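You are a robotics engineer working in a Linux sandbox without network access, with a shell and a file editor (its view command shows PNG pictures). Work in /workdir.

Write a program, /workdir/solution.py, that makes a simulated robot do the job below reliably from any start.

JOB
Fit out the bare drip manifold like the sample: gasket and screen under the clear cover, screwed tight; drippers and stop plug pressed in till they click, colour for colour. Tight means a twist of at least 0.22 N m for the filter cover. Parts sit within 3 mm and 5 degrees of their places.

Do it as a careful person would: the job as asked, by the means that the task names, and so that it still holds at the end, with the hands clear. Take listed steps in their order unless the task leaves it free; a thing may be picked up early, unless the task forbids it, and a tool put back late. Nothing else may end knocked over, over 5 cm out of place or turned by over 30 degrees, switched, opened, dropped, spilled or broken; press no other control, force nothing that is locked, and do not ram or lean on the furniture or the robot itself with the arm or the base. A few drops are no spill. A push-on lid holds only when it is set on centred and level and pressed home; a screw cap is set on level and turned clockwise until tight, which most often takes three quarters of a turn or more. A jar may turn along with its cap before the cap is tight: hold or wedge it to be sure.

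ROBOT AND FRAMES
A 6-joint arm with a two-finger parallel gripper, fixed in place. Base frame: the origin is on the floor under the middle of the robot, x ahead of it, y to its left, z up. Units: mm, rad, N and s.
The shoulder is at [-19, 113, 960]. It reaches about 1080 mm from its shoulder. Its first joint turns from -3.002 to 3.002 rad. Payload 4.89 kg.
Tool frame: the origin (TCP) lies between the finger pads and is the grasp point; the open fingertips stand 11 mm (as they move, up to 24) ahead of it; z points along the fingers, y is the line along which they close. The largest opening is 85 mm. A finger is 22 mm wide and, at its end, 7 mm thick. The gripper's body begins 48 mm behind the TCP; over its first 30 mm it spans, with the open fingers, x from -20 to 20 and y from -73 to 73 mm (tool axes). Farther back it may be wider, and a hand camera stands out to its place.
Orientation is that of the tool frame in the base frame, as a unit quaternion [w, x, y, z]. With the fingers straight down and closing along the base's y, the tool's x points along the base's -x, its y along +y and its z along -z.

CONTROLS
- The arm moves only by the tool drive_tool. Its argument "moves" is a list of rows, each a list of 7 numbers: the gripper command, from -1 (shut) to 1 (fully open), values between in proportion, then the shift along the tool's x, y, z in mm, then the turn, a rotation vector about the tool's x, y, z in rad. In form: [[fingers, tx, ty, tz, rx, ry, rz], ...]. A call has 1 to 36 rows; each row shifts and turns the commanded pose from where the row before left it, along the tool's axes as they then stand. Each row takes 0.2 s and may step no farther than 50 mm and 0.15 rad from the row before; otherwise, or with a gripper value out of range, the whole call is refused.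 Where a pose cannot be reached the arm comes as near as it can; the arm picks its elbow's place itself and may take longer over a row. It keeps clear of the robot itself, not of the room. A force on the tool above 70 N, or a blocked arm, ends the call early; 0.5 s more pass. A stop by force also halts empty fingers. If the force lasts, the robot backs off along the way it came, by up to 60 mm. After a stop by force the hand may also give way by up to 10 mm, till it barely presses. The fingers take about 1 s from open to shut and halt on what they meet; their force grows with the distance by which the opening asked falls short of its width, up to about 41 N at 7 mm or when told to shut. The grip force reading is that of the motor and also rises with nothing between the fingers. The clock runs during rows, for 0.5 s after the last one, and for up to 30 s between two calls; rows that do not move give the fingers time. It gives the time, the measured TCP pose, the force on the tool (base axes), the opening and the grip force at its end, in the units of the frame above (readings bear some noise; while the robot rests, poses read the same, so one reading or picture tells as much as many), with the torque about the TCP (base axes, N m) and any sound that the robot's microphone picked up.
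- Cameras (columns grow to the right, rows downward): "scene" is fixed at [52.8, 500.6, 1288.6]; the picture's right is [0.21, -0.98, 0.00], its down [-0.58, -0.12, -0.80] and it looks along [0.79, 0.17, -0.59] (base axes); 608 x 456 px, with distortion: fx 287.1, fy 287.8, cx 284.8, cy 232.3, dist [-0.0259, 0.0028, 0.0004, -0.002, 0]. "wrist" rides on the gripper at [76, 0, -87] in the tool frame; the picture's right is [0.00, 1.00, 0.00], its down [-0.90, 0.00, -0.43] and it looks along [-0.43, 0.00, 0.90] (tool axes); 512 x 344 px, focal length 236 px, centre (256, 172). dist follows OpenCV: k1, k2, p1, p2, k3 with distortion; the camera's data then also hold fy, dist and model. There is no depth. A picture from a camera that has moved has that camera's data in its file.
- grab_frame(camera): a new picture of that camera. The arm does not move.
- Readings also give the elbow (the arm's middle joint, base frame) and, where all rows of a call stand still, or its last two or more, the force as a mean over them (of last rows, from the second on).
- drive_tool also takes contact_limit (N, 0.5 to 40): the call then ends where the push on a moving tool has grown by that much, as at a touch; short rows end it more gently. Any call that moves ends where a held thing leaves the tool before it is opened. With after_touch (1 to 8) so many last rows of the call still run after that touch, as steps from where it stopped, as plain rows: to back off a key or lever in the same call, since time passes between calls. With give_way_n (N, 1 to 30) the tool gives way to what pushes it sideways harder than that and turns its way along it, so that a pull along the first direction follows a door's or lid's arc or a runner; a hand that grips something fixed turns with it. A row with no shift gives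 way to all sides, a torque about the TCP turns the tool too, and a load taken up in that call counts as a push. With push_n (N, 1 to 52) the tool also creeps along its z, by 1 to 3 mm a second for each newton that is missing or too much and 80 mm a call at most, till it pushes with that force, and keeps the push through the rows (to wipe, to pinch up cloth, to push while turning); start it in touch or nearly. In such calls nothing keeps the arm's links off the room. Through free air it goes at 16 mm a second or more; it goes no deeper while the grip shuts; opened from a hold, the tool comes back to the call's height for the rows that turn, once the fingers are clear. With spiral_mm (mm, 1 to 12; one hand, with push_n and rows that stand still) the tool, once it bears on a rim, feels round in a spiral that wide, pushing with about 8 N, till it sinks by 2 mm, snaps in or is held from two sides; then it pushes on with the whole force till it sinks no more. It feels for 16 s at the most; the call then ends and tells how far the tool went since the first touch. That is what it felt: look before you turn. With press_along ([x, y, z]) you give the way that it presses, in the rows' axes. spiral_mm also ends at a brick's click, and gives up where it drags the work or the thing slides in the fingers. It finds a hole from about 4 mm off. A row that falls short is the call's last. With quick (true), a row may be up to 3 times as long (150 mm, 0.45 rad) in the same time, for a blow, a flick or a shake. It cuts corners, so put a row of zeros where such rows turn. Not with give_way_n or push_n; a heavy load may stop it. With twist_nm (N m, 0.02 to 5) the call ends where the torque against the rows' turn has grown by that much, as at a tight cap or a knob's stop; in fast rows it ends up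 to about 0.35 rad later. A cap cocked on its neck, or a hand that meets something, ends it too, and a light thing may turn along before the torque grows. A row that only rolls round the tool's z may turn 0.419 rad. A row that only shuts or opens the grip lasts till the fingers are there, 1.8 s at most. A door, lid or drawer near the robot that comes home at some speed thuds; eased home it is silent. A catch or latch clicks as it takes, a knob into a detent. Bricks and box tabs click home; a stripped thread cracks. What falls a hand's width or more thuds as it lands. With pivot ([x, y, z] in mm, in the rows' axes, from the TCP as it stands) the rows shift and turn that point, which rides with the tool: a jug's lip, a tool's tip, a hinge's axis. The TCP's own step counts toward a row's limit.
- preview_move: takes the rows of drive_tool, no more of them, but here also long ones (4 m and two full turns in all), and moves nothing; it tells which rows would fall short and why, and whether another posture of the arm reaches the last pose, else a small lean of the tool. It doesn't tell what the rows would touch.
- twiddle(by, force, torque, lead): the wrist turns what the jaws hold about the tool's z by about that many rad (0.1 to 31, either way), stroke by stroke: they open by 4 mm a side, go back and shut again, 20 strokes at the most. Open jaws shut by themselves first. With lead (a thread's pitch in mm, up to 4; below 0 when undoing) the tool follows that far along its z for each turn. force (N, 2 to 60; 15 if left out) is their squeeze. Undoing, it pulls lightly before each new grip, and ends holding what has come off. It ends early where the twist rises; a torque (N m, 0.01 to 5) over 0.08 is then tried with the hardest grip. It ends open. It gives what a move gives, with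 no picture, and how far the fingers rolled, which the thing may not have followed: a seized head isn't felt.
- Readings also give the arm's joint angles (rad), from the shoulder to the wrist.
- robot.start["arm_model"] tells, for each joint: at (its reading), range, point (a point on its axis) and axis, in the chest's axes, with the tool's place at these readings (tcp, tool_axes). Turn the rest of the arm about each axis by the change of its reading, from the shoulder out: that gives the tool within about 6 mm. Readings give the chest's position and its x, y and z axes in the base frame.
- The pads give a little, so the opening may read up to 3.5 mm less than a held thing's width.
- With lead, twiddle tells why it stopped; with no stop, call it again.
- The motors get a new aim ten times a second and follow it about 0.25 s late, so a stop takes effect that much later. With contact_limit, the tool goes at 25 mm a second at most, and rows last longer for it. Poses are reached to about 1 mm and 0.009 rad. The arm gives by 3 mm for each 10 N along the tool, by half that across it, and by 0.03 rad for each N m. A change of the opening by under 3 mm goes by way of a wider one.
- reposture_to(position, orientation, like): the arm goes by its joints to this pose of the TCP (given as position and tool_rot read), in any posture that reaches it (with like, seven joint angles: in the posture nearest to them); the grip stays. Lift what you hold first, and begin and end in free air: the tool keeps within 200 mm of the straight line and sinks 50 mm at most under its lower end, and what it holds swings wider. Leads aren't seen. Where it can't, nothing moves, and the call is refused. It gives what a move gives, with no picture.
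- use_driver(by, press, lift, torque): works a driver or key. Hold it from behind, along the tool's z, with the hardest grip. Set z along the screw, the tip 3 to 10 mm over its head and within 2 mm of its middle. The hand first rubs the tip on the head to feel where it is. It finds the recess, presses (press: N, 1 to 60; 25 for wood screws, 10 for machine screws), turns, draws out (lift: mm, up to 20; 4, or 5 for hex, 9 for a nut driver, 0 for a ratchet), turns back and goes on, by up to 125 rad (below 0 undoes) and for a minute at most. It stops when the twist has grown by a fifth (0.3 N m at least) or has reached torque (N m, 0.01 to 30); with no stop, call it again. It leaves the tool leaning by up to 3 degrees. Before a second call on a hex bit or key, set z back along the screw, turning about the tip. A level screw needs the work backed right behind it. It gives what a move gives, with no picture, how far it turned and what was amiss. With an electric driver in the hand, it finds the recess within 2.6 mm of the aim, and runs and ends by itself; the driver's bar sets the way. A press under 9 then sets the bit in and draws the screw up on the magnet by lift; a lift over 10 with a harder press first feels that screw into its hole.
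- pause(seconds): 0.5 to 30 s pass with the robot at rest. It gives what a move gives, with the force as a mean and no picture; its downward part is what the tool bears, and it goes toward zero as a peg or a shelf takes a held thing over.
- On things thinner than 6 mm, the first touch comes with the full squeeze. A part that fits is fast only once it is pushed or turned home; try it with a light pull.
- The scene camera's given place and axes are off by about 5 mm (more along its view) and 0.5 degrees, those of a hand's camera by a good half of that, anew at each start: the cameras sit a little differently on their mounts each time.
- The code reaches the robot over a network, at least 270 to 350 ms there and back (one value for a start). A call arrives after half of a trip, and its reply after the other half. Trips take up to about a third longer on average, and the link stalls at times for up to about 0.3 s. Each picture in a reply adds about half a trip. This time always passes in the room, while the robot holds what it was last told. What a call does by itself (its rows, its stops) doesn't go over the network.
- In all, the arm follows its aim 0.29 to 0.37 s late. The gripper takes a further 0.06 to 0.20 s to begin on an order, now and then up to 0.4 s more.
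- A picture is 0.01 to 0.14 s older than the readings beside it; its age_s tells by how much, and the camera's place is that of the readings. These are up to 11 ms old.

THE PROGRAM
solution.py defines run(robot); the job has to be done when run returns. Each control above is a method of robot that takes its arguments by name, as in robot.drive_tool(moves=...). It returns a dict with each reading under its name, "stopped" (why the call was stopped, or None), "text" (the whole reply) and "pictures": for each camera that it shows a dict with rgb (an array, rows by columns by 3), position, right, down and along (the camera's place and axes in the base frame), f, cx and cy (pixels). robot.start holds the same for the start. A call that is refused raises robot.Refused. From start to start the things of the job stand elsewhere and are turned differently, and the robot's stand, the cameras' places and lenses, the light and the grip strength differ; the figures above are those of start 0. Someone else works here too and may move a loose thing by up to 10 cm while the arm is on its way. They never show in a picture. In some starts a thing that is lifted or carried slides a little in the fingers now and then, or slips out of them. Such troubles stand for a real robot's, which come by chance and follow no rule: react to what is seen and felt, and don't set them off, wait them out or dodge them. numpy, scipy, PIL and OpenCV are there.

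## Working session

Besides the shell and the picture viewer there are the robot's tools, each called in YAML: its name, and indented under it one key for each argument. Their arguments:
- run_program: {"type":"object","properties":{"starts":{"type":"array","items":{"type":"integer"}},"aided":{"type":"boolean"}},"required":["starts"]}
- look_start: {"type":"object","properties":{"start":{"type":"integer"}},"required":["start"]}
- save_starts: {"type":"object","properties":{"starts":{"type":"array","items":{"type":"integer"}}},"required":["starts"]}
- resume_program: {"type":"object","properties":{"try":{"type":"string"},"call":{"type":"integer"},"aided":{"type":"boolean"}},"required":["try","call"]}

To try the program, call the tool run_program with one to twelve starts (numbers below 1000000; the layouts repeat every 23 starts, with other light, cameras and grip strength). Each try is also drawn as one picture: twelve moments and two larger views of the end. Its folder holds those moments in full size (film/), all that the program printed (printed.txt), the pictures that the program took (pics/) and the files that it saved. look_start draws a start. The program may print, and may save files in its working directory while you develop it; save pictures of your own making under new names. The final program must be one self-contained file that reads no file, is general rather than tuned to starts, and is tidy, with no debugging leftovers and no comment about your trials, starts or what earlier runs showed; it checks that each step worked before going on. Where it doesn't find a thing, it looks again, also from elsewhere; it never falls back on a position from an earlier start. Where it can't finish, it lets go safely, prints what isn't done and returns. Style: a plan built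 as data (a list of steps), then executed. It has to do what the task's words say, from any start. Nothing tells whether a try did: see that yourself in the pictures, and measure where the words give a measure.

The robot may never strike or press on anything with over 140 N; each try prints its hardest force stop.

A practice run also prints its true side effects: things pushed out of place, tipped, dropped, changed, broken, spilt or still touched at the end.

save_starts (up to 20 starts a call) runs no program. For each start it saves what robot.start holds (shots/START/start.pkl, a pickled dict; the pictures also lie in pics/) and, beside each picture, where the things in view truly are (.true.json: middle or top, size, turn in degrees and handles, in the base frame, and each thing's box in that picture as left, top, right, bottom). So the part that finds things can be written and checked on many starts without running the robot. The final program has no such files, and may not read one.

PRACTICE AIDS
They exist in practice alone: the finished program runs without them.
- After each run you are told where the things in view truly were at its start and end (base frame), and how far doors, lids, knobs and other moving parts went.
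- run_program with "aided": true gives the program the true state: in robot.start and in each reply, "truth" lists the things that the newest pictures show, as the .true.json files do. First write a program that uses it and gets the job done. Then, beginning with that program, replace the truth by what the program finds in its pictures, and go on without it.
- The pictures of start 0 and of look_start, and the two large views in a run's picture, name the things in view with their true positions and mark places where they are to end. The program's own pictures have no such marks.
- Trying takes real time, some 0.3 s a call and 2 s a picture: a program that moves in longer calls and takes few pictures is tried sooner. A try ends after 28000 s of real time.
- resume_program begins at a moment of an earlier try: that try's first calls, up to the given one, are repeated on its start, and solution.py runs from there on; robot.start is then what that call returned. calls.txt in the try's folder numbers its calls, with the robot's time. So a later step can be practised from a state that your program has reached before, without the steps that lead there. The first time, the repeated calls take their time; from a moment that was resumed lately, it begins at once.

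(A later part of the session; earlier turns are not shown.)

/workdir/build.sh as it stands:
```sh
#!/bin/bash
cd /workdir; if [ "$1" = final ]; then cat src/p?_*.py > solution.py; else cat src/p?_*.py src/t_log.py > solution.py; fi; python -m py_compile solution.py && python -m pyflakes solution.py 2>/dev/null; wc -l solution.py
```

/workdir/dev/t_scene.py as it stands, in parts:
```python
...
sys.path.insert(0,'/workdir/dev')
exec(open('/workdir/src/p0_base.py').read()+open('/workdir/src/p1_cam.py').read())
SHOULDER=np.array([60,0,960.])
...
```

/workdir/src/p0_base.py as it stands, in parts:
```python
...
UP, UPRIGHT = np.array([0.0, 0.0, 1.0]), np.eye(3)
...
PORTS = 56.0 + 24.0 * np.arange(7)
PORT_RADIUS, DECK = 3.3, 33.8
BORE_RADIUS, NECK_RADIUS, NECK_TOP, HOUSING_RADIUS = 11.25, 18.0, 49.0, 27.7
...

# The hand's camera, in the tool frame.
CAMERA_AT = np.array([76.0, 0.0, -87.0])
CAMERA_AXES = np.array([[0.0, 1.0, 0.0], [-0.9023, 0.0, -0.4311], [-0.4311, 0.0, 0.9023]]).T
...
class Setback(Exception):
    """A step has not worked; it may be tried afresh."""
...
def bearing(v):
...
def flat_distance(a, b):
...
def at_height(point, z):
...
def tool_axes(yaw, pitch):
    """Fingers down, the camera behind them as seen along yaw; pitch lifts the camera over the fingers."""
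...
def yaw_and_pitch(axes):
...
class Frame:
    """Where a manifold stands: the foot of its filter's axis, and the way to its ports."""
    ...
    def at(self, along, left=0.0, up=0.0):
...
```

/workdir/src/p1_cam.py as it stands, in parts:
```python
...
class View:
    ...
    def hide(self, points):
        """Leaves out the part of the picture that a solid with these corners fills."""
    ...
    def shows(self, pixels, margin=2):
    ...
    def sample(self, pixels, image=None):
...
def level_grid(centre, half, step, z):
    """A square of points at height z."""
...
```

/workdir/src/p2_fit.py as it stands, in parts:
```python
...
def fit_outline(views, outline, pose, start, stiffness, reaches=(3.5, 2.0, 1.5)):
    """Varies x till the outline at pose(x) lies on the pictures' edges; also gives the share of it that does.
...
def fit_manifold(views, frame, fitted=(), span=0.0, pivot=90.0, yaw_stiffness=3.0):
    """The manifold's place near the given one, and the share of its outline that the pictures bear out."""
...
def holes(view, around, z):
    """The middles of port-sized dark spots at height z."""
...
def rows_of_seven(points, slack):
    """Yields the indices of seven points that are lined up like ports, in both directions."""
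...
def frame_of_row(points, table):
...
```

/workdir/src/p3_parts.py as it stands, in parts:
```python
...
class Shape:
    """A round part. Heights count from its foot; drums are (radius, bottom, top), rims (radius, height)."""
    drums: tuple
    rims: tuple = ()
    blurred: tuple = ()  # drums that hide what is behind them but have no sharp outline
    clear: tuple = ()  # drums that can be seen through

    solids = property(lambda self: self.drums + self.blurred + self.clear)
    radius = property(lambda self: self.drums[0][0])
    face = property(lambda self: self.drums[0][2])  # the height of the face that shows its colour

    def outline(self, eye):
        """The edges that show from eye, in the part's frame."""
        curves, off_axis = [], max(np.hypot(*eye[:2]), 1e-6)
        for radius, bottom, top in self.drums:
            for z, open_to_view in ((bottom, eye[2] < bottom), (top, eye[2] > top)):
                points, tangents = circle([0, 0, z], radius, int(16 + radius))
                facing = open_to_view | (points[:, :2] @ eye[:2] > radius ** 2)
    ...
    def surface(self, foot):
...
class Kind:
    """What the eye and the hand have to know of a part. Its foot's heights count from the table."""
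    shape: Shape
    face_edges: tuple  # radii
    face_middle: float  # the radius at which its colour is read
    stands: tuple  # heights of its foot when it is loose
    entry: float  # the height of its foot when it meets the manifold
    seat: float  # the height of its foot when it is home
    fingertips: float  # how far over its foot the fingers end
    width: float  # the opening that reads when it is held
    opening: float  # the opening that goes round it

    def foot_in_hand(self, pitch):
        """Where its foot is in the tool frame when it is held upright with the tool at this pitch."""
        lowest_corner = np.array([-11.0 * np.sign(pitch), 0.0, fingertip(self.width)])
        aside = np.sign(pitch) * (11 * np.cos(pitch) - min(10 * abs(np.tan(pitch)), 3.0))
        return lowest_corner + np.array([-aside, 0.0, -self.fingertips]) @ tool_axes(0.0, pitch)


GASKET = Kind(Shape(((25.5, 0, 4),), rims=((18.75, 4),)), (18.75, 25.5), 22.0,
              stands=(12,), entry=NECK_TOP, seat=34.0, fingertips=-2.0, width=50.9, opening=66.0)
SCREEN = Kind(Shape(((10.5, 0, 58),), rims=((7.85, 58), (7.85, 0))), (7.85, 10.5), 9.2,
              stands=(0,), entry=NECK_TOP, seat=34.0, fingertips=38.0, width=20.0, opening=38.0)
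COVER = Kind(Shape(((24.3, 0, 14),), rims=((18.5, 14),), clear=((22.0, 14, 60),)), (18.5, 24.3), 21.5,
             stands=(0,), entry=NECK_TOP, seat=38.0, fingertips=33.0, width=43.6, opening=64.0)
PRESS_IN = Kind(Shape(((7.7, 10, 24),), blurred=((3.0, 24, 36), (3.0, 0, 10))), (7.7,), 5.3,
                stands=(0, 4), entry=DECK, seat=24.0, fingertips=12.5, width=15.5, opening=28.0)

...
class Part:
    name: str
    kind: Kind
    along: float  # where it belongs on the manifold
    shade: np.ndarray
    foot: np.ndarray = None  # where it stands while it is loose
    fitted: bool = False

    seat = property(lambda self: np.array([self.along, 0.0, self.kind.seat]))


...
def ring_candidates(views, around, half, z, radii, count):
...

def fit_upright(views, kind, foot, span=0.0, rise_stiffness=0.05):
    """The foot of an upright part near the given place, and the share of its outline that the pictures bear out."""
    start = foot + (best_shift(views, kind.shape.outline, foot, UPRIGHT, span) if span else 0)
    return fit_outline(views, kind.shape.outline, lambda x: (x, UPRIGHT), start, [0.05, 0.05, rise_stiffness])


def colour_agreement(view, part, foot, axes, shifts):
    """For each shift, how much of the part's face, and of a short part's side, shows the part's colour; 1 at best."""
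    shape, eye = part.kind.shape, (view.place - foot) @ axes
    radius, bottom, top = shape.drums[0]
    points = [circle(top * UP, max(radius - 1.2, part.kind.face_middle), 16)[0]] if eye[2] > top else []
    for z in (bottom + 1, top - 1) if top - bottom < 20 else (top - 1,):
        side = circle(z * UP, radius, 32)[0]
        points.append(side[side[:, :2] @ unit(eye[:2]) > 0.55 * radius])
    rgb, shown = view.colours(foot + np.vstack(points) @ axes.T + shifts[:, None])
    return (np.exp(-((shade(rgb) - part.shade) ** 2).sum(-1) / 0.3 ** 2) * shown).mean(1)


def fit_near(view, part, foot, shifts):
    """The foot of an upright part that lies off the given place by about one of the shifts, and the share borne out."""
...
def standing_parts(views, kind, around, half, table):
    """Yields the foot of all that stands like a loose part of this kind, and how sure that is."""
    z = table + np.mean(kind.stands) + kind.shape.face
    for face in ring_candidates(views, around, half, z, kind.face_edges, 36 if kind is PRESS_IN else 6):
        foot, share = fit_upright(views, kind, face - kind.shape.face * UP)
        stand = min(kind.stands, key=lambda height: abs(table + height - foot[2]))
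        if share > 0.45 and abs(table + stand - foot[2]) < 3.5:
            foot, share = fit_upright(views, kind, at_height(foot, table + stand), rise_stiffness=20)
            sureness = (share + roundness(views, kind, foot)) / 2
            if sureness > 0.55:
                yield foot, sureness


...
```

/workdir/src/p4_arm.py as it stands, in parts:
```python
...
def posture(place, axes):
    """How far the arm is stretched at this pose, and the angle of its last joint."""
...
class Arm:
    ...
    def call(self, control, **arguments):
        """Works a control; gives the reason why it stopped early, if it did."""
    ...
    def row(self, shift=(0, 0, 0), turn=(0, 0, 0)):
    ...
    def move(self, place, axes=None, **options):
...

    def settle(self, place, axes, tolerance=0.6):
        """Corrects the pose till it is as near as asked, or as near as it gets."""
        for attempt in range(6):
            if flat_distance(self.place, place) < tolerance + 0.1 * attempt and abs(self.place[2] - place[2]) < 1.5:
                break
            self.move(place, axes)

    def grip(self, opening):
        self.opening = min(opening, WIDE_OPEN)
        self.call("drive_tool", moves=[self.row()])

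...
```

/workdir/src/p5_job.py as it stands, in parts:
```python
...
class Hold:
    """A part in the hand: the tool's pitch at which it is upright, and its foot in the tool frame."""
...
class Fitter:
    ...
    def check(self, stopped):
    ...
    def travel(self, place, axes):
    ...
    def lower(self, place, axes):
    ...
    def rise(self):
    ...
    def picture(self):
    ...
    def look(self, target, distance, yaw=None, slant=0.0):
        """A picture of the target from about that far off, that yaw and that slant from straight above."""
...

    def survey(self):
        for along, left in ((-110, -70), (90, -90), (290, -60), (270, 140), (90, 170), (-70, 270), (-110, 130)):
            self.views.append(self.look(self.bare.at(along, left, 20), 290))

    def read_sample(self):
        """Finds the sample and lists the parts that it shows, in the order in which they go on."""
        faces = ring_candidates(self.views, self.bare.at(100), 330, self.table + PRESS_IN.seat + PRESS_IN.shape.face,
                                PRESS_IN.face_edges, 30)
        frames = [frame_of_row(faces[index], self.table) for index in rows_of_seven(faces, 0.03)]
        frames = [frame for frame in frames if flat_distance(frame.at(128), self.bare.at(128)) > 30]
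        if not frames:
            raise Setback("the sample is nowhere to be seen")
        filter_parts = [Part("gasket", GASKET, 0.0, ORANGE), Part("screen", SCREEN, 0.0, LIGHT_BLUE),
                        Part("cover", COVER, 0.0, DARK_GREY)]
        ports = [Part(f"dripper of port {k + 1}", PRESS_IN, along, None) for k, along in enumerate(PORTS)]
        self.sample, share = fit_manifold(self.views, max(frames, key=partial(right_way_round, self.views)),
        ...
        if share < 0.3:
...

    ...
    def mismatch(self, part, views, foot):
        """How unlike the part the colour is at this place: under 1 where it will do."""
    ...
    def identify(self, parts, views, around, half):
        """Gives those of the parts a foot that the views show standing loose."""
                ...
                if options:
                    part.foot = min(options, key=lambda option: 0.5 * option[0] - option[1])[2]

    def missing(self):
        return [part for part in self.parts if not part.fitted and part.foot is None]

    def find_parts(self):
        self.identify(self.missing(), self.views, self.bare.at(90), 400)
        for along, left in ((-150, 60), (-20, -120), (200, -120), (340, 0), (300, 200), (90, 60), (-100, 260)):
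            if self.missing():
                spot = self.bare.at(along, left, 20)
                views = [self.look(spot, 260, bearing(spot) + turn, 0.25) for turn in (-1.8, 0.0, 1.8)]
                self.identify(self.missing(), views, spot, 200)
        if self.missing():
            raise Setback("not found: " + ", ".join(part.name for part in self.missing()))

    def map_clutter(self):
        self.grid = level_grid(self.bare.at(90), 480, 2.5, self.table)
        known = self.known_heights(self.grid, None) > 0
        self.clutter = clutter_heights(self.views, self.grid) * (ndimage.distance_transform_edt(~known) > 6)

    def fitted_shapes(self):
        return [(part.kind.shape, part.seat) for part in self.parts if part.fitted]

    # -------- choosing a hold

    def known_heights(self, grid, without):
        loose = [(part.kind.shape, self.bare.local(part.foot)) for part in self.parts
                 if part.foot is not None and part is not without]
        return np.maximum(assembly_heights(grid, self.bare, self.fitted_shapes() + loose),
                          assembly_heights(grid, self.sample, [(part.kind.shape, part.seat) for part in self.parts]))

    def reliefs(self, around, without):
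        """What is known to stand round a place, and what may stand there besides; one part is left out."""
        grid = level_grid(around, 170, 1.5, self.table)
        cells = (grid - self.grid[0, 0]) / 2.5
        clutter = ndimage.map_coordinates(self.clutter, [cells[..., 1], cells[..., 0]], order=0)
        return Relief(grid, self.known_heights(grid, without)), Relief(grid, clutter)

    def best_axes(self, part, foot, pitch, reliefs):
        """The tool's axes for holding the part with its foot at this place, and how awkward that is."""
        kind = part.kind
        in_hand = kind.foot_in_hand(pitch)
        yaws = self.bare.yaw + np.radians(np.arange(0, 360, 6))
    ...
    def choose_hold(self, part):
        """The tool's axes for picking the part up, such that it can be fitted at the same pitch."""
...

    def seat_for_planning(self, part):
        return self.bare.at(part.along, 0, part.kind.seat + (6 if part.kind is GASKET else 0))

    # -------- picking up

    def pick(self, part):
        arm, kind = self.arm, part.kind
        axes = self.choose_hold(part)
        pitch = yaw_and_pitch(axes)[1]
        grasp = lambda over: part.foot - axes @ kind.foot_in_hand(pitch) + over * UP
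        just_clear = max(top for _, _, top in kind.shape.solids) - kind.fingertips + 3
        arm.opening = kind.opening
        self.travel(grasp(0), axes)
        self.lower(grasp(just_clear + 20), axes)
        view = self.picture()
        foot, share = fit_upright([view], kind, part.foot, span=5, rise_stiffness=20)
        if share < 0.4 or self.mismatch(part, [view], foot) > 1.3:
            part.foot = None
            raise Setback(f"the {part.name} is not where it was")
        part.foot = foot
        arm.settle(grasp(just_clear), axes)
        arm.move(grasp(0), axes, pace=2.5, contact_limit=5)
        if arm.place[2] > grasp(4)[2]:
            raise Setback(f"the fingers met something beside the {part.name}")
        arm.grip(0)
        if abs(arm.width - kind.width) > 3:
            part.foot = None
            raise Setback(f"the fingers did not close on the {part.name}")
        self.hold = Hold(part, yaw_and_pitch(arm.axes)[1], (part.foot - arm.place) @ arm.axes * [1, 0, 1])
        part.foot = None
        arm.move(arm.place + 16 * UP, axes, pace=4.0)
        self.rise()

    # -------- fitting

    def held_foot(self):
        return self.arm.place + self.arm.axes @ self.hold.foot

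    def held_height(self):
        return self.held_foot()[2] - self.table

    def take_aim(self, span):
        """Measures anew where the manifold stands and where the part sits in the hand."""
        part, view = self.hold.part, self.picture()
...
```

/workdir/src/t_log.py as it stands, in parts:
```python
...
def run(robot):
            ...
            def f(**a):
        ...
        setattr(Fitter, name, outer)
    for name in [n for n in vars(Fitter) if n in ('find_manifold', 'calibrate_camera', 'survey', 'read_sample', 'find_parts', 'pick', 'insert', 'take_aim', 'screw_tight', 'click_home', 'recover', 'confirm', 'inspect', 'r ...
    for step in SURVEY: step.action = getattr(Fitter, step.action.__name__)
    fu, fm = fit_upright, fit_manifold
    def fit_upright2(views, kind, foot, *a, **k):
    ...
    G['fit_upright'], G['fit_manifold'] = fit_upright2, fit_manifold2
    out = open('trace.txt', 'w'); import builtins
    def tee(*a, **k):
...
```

```bash
cd /workdir; python - <<'E'
s=open('src/p3_parts.py').read()
s=s.replace('''    seat: float  # the height of its foot when it is home
''','''    landing: float  # the height of its foot when the hand can let go
    seat: float  # the height of its foot when it is home
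''')
s=s.replace("stands=(12,), entry=NECK_TOP, seat=34.0","stands=(12, 0), entry=NECK_TOP, landing=37.0, seat=34.0")
s=s.replace("stands=(0,), entry=NECK_TOP, seat=34.0","stands=(0,), entry=NECK_TOP, landing=34.0, seat=34.0")
s=s.replace("stands=(0,), entry=NECK_TOP, seat=38.0","stands=(0,), entry=NECK_TOP, landing=43.0, seat=38.0")
s=s.replace("entry=DECK, seat=24.0","entry=DECK, landing=24.0, seat=24.0")
s=s.replace('''    face = property(''','''    height = property(lambda self: max(top for _, _, top in self.solids))
    face = property(''')
s=s.replace('''    foot: np.ndarray = None  # where it stands while it is loose
''','''    foot: np.ndarray = None  # where it stands, while it is loose and that is known
    last_seen: np.ndarray = None
''')
old=s[s.index('def fit_upright('):s.index('def colour_agreement(')]
new='''def fit_upright(views, kind, foot, rise_stiffness=0.05):
    """The foot of an upright part near the given place, and the share of its outline that the pictures bear out."""
    return fit_outline(views, kind.shape.outline, lambda x: (x, UPRIGHT), foot, [0.05, 0.05, rise_stiffness])


'''
s=s.replace(old,new)
old=s[s.index('    z = table + np.mean(kind.stands)'):s.index('        foot, share = fit_upright(views, kind, face')]
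new='''    levels = [np.mean(kind.stands)] if np.ptp(kind.stands) < 5 else kind.stands
    faces = [ring_candidates(views, around, half, table + level + kind.shape.face, kind.face_edges,
                             36 if kind is PRESS_IN else 6) for level in levels]
    for face in np.vstack(faces):
'''
s=s.replace(old,new)
open('src/p3_parts.py','w').write(s)

s=open('src/p4_arm.py').read()
old=s[s.index('    def settle('):s.index('    def grip(')]
new='''    def settle(self, place, axes, tolerance=0.6):
        """Corrects the pose till it is as near as asked, as near as it gets, or the hand touches something."""
        for attempt in range(6):
            near = flat_distance(self.place, place) < tolerance + 0.1 * attempt and abs(self.place[2] - place[2]) < 1.5
            if near or self.move(place, axes, pace=4.0, contact_limit=6):
                break

'''
s=s.replace(old,new)
open('src/p4_arm.py','w').write(s)

s=open('src/p5_job.py').read()
old=s[s.index('    def survey(self):'):s.index('    def read_sample(')]
new='''    def look_round(self, spot, distance=250):
        return [self.look(spot, distance, bearing(spot) + turn, 0.25) for turn in (-1.9, 0.0, 1.9)]

    def survey(self):
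        for along, left in ((-110, -70), (90, -90), (290, -60), (270, 140), (90, 170), (-70, 270), (-110, 130)):
            self.views.append(self.look(self.bare.at(along, left, 20), 290))

'''
s=s.replace(old,new)
old=s[s.index('    def missing(self):'):s.index('    def map_clutter(')]
new='''    def missing(self):
        return [part for part in self.parts if not part.fitted and part.foot is None]

    def find_parts(self):
        self.identify(self.missing(), self.views, self.bare.at(90), 420)
        for along, left in ((-150, 60), (-20, -120), (200, -120), (340, 0), (300, 200), (90, 60), (-100, 260)):
            if self.missing():
                spot = self.bare.at(along, left, 20)
                self.identify(self.missing(), self.look_round(spot), spot, 220)
        if self.missing():
            raise Setback("not found: " + ", ".join(part.name for part in self.missing()))

    def locate_manifold(self, views):
        """Measures the manifold's place anew, however far it has been moved; tells whether the views show it."""
        fits = [fit_manifold(views, self.bare, self.fitted_shapes())]
        if fits[0][1] < 0.65:
            middle = self.bare.at(PORTS.mean())
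            points = np.vstack([ring_candidates(views, middle, 230, self.table + PRESS_IN.seat + PRESS_IN.shape.face,
                                                PRESS_IN.face_edges, 20),
                                *(holes(view, middle, self.table + DECK) for view in views)])
            frames = [frame_of_row(points[index], self.table) for index in rows_of_seven(points, 0.03)]
            frames = {tuple(np.round(frame.origin / 8)): frame for frame in frames
                      if flat_distance(frame.at(PORTS.mean()), self.sample.at(PORTS.mean())) > 30}
            fits += [fit_manifold(views, frame, self.fitted_shapes()) for frame in frames.values()]
        frame, share = max(fits, key=lambda fit: fit[1])
        if share > 0.5:
            self.bare = frame
        return share > 0.5

    def look_at_manifold(self, along=PORTS[2]):
        for distance in (215, 340):
            views = self.look_round(self.bare.at(along, 0, DECK), distance)
            if self.hold:
                for view in views:
                    view.hide(self.held_surface(view))
            if self.locate_manifold(views):
                return views
        raise Setback("the manifold is nowhere to be seen")

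    def take_stock(self, lost):
        """Looks everything over afresh, as a part is not where it was thought to be."""
        self.views = self.look_at_manifold() + self.look_round(at_height(lost.last_seen, self.table + 20))
        self.survey()
        for part in self.parts:
            part.foot = None
        self.find_parts()
        self.map_clutter()

'''
s=s.replace(old,new)
s=s.replace('''                    part.foot = min(options''','''                    part.foot = part.last_seen = min(options''')
s=s.replace('''        return self.bare.at(part.along, 0, part.kind.seat + (6 if part.kind is GASKET else 0))''','''        return self.bare.at(part.along, 0, part.kind.landing + (3 if part.kind is GASKET else 0))''')
old=s[s.index('    # -------- picking up'):]
new='''    # -------- picking up

    def pick(self, part):
        arm, kind = self.arm, part.kind
        axes = self.choose_hold(part)
        pitch = yaw_and_pitch(axes)[1]
        off_the_table = max(self.table + 4 - part.foot[2] - kind.fingertips, 0)
        grasp = lambda over: part.foot - axes @ kind.foot_in_hand(pitch) + (over + off_the_table) * UP
        just_clear = kind.shape.height - kind.fingertips + 3
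        arm.opening = kind.opening
        self.travel(grasp(0), axes)
        self.lower(grasp(just_clear + 20), axes)
        view = self.picture()
        foot, share = fit_near(view, part, part.foot, level_grid((0, 0), 6, 0.5, 0.0).reshape(-1, 3))
        if share < 0.5 or self.mismatch(part, [view], foot) > 1.3:
            part.foot = None
            raise Setback(f"the {part.name} is not where it was")
        part.foot = part.last_seen = foot
        arm.settle(grasp(just_clear), axes)
        arm.move(grasp(0), axes, pace=2.5, contact_limit=5)
        if arm.place[2] > grasp(4)[2]:
            raise Setback(f"the fingers met something beside the {part.name}")
        if off_the_table:
            arm.grip(kind.width + 5)
            arm.move(arm.place - 6 * UP, axes, pace=1.0, contact_limit=3)
        arm.grip(0)
        part.foot = None
        if abs(arm.width - kind.width) > 3:
            raise Setback(f"the fingers did not close on the {part.name}")
        self.hold = Hold(part, yaw_and_pitch(arm.axes)[1], (foot - arm.place) @ arm.axes * [1, 0, 1])
        self.check(arm.move(arm.place + 16 * UP, axes, pace=4.0))
        self.rise()

    def put_back(self):
        """Sets the held part down where it was taken from."""
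        arm, part = self.arm, self.hold.part
        axes, _ = self.best_axes(part, part.last_seen, self.hold.pitch, self.reliefs(part.last_seen, part))
        place = part.last_seen - axes @ self.hold.foot
        self.travel(place, axes)
        self.lower(place + 20 * UP, axes)
        arm.settle(place + 12 * UP, axes)
        arm.move(place - 2 * UP, axes, pace=1.5, contact_limit=3)
        self.let_go()

    def let_go(self):
        self.arm.grip(self.hold.part.kind.opening)
        self.hold = None
        self.check(self.arm.move(self.arm.place + 20 * UP, pace=5.0))
        self.rise()

    # -------- fitting

    def held_foot(self):
        return self.arm.place + self.arm.axes @ self.hold.foot

    def held_height(self):
        return self.held_foot()[2] - self.table

    def held_surface(self, view):
        """Points on the held part as it was when the view was taken."""
        in_hand = self.hold.foot + self.hold.part.kind.shape.surface(np.zeros(3)) @ tool_axes(0.0, self.hold.pitch)
        return view.given_place + (in_hand - CAMERA_AT) @ CAMERA_AXES @ view.given_axes.T

    def take_aim(self, span):
        """Measures where the part sits in the hand and where the manifold stands; tells whether that shows."""
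        arm, part, view = self.arm, self.hold.part, self.picture()
        fingers, view.hidden = view.hidden, np.zeros_like(view.hidden)
        across = Frame(np.zeros(3), yaw_and_pitch(arm.axes)[0])
        shifts = across.at(*np.meshgrid(np.arange(-7, 7.1, 0.5), np.arange(-1.5, 1.6, 0.5))).reshape(-1, 3)
        foot, share = fit_near(view, part, self.held_foot(), shifts)
        if share > 0.4:
            self.hold.foot = (foot - arm.place) @ arm.axes
        view.hidden = fingers
        view.hide(self.held_surface(view))
        frame, share = fit_manifold([view], self.bare, self.fitted_shapes(), span, part.along, yaw_stiffness=60)
        if share > 0.62:
            self.bare = frame
        return share > 0.62

    def press_down(self, force, rows, **options):
        self.arm.call("drive_tool", moves=[self.arm.row()] * rows, push_n=force,
                      press_along=[float(v) for v in -self.arm.axes[2]], **options)
        self.check(None)

    def clicked(self):
        return bool(self.arm.sounds) and any(word in self.arm.sounds[-1] for word in ("snap", "click"))

    def bring_over_seat(self, part):
        seat = self.seat_for_planning(part)
        axes, _ = self.best_axes(part, seat, self.hold.pitch, self.reliefs(seat, part))
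        self.travel(seat - axes @ self.hold.foot, axes)
        return axes

    def insert(self, part):
        arm, kind = self.arm, part.kind
        axes = self.bring_over_seat(part)
        if not self.take_aim(span=6):
            self.look_at_manifold()
            axes = self.bring_over_seat(part)
        over_seat = lambda height: self.bare.at(part.along, 0, height) - axes @ self.hold.foot
        self.check(arm.move(at_height(over_seat(0), arm.place[2]), axes))
        self.lower(over_seat(kind.entry + 10), axes)
        self.take_aim(span=0)
        arm.settle(over_seat(kind.entry + 2.5), axes, tolerance=0.4)
        arm.sounds.clear()
        arm.move(over_seat(kind.landing - 2), axes, pace=1.5, contact_limit=4)
        if self.held_height() > kind.landing + 2.5 and not self.clicked():
            self.press_down(8, 3, spiral_mm=3)
        self.check(None)
        if self.held_height() > kind.entry - 3 and not self.clicked():
            self.hold.foot -= np.clip(self.held_height() - kind.entry, 0, 15) * arm.axes[2]
            raise Setback(f"the {part.name} does not go in")
        if kind is PRESS_IN:
            for force in (7, 11, 16):
                if not self.clicked():
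                    self.press_down(force, 5)
            if not self.clicked():
                raise Setback(f"the {part.name} does not click")
        part.fitted, part.last_seen = True, self.held_foot()
        self.let_go()

    def fit(self, part):
        if not part.fitted and not self.hold:
            if part.foot is None:
                self.take_stock(part)
            self.pick(part)
        if not part.fitted:
            self.insert(part)
        if part.kind in (GASKET, SCREEN) and self.out_of_place([part], self.look_at_manifold(0.0)):
            part.fitted = False
            raise Setback(f"the {part.name} does not sit in its place")

    def screw_tight(self, cover):
        arm = self.arm
        self.look_at_manifold(0.0)
        place = self.bare.at(0, 0, COVER.landing + 1) - tool_axes(0, 0) @ COVER.foot_in_hand(0.0)
        axes = min((tool_axes(yaw, 0.0) for yaw in np.radians(np.arange(0, 360, 10))),
                   key=lambda tool: abs(posture(place, tool)[1]))
        arm.opening = COVER.opening
        self.travel(place, axes)
        arm.settle(place + 31 * UP, axes)
        self.lower(place, axes)
        tight = False
        for _ in range(6):
            if not tight:
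                stopped = arm.call("twiddle", by=25, force=25, torque=TIGHTENING_TORQUE, lead=THREAD_PITCH)
                tight = "torque" in (stopped or "") and abs(arm.state["fingers rolled"]) < 0.3
        arm.grip(COVER.opening + 4)
        self.rise()
        if not tight:
            raise Setback("the cover does not come tight")
        if self.out_of_place([cover], self.look_at_manifold(0.0)):
            raise Setback("the cover is not down on its gasket")

    # -------- checking

    def out_of_place(self, parts, views):
        """Those of the parts that the views do not show on their seats."""
        def seated(part):
            seat = self.bare.at(*part.seat)
            foot, share = fit_upright(views, part.kind, seat)
            return share > 0.3 and np.linalg.norm(foot - seat) < 3 and self.mismatch(part, views, foot) < 1.3

        return [part for part in parts if not seated(part)]

    def inspect(self):
        for part in self.parts:
            if not part.fitted:
                self.fit(part)
        amiss = self.out_of_place([part for part in self.parts if part.kind is PRESS_IN], self.look_at_manifold(PORTS[3]))
        if amiss:
            amiss = self.out_of_place(amiss, self.look_at_manifold(amiss[0].along))
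        for part in amiss:
            part.fitted = False
        if amiss:
            raise Setback("not on its seat: " + ", ".join(part.name for part in amiss))

    def recover(self):
        """Takes the hand up and away, with the part if it still holds one."""
        arm = self.arm
        if self.hold and arm.width < self.hold.part.kind.width - 5:
            self.hold = None
        if not self.hold and arm.opening < 1:
            arm.grip(arm.width + 12)
        self.rise()

    def leave(self):
        if self.hold:
            self.put_back()
        self.rise()


# ---------------------------------------------------------------- the plan

@dataclass
class Step:
    title: str
    action: object
    arguments: tuple = ()
    attempts: int = 3


SURVEY = [
    Step("find the bare manifold", Fitter.find_manifold, attempts=2),
    Step("calibrate the hand's camera on it", Fitter.calibrate_camera),
    Step("look over the table", Fitter.survey),
    Step("read the sample", Fitter.read_sample),
    Step("find the parts", Fitter.find_parts, attempts=2),
    Step("map what stands in the way", Fitter.map_clutter),
]


def assembly(parts):
    plan = []
    for part in parts:
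        plan.append(Step(f"fit the {part.name}", Fitter.fit, (part,), attempts=6))
        if part.kind is COVER:
            plan.append(Step("screw the cover tight", Fitter.screw_tight, (part,)))
    return plan + [Step("inspect the ports", Fitter.inspect)]


def succeeds(title, action, *arguments):
    try:
        action(*arguments)
    except Setback as setback:
        print(f"setback: {title}: {setback}")
        return False
    return True


def execute(fitter, plan):
    """Works through the plan; gives the steps that are not done."""
    for index, step in enumerate(plan):
        for _ in range(step.attempts):
            if succeeds(step.title, step.action, fitter, *step.arguments):
                print(f"done: {step.title}")
                break
            succeeds("draw back", fitter.recover)
        else:
            return plan[index:]
    return []


def run(robot):
    fitter = Fitter(robot)
    left = execute(fitter, SURVEY) or execute(fitter, assembly(fitter.parts))
    succeeds("let go and stand clear", fitter.leave)
    print("not done: " + "; ".join(step.title for step in left) if left else "the manifold is fitted out")
'''
s=s.replace(old,new)
open('src/p5_job.py','w').write(s)
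s=open('src/p0_base.py').read()
s=s.replace("\n# The hand's camera","THREAD_PITCH, TIGHTENING_TORQUE = 2.0, 0.3  # the torque is in N m; 0.22 counts as tight\n\n# The hand's camera")
open('src/p0_base.py','w').write(s)

s=open('src/t_log.py').read()
old=s[s.index("    fu, fm = fit_upright"):s.index("    out = open('trace.txt'")]
new='''    fu, fm, fn = fit_upright, fit_manifold, fit_near
    def fit_near2(view, part, foot, *a, **k):
        x, s = fn(view, part, foot, *a, **k)
        print('    %s part d(tool)' % state['in'][-1], (x - foot) @ state['f'].arm.axes, 'share %.2f' % s, 'mis %.2f' % state['f'].mismatch(part, [view], x), 'w', state['f'].arm.width, 'pitch %.0f' % np.degrees(yaw_and_pitch(state['f'].arm.axes)[1]))
        return x, s
    def fit_upright2(views, kind, foot, *a, **k):
        x, s = fu(views, kind, foot, *a, **k)
        if state['in'] and state['in'][-1] == 'out_of_place':
            p = min([p for p in state['f'].parts if p.kind is kind], key=lambda p: flat_distance(state['f'].bare.at(*p.seat), foot))
            print('    seated', p.name.split()[0], x - foot, 'share %.2f' % s, 'mis %.2f' % state['f'].mismatch(p, views, x))
        return x, s
    def fit_manifold2(views, frame, *a, **k):
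        x, s = fm(views, frame, *a, **k)
        if state['in'] and state['in'][-1] in ('take_aim', 'look_at_manifold'):
            al = state['f'].hold.part.along if state['f'].hold else 0
            print('    %s manifold d(tool)' % state['in'][-1], (x.at(al) - frame.at(al)) @ state['f'].arm.axes, 'dyaw %.2f share %.2f' % (np.degrees(x.yaw - frame.yaw), s))
        return x, s
    G['fit_upright'], G['fit_manifold'], G['fit_near'] = fit_upright2, fit_manifold2, fit_near2
'''
s=s.replace(old,new).replace("'click_home', 'recover', 'confirm', 'inspect', 'refind_manifold', 'measure_hold', 'put_down', 'stand_up'","'recover', 'out_of_place', 'inspect', 'look_at_manifold', 'take_stock', 'put_back', 'stand_up', 'let_go'")
open('src/t_log.py','w').write(s)
E
./build.sh; grep -h "take_aim manifold" runs/01[78]_*/trace.txt | awk '{print $NF}' | sort | head -8 | tr '\n' ' '; grep -h "pick part" runs/01[78]_*/trace.txt | sed 's/.*share //' | sort | head -5
cat > dev/judge.py <<'E'
"""Summarises tries from their logs: setbacks, spirals, weakest shares."""
import sys,glob,re
for run in sorted(sum([glob.glob('/workdir/runs/'+a) for a in sys.argv[1:]],[])):
    try: T=open(run+'/trace.txt').read().splitlines()
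    except OSError: print(run,'no trace'); continue
    def low(key,pat=r'share ([\d.]+)',f=min):
        v=[float(re.search(pat,l).group(1)) for l in T if key in l and re.search(pat,l)]; return f(v) if v else -1
    off=[sum(float(x)**2 for x in re.search(r'\[(.*)\]',l).group(1).split())**.5 for l in T if l.startswith('    seated')]
    print(run.split('/')[-1],'setb',sum(l.startswith('setback') for l in T),'spir',sum('spiral' in l for l in T),'reach',sum('REACH' in l for l in T),'pop',sum('pop' in l for l in T),
      '| pick',low('pick part'),low('pick part',r'mis ([\d.]+)',max),'held',low('take_aim part'),'aim',low('take_aim manifold'),'look',low('look_at_manifold'),'seat',low('seated'),low('seated',r'mis ([\d.]+)',max),round(max(off or [0]),1),'|',T[-2][:28],T[-1][:7])
E
```

```text
1341 solution.py
0.62 0.62 0.64 0.66 0.69 0.70 0.71 0.71 0.78 w 64.2 pitch 0
0.79 w 64.5 pitch 0
0.79 w 64.6 pitch 0
0.81 w 64.3 pitch 0
0.83 w 64.9 pitch -0
```

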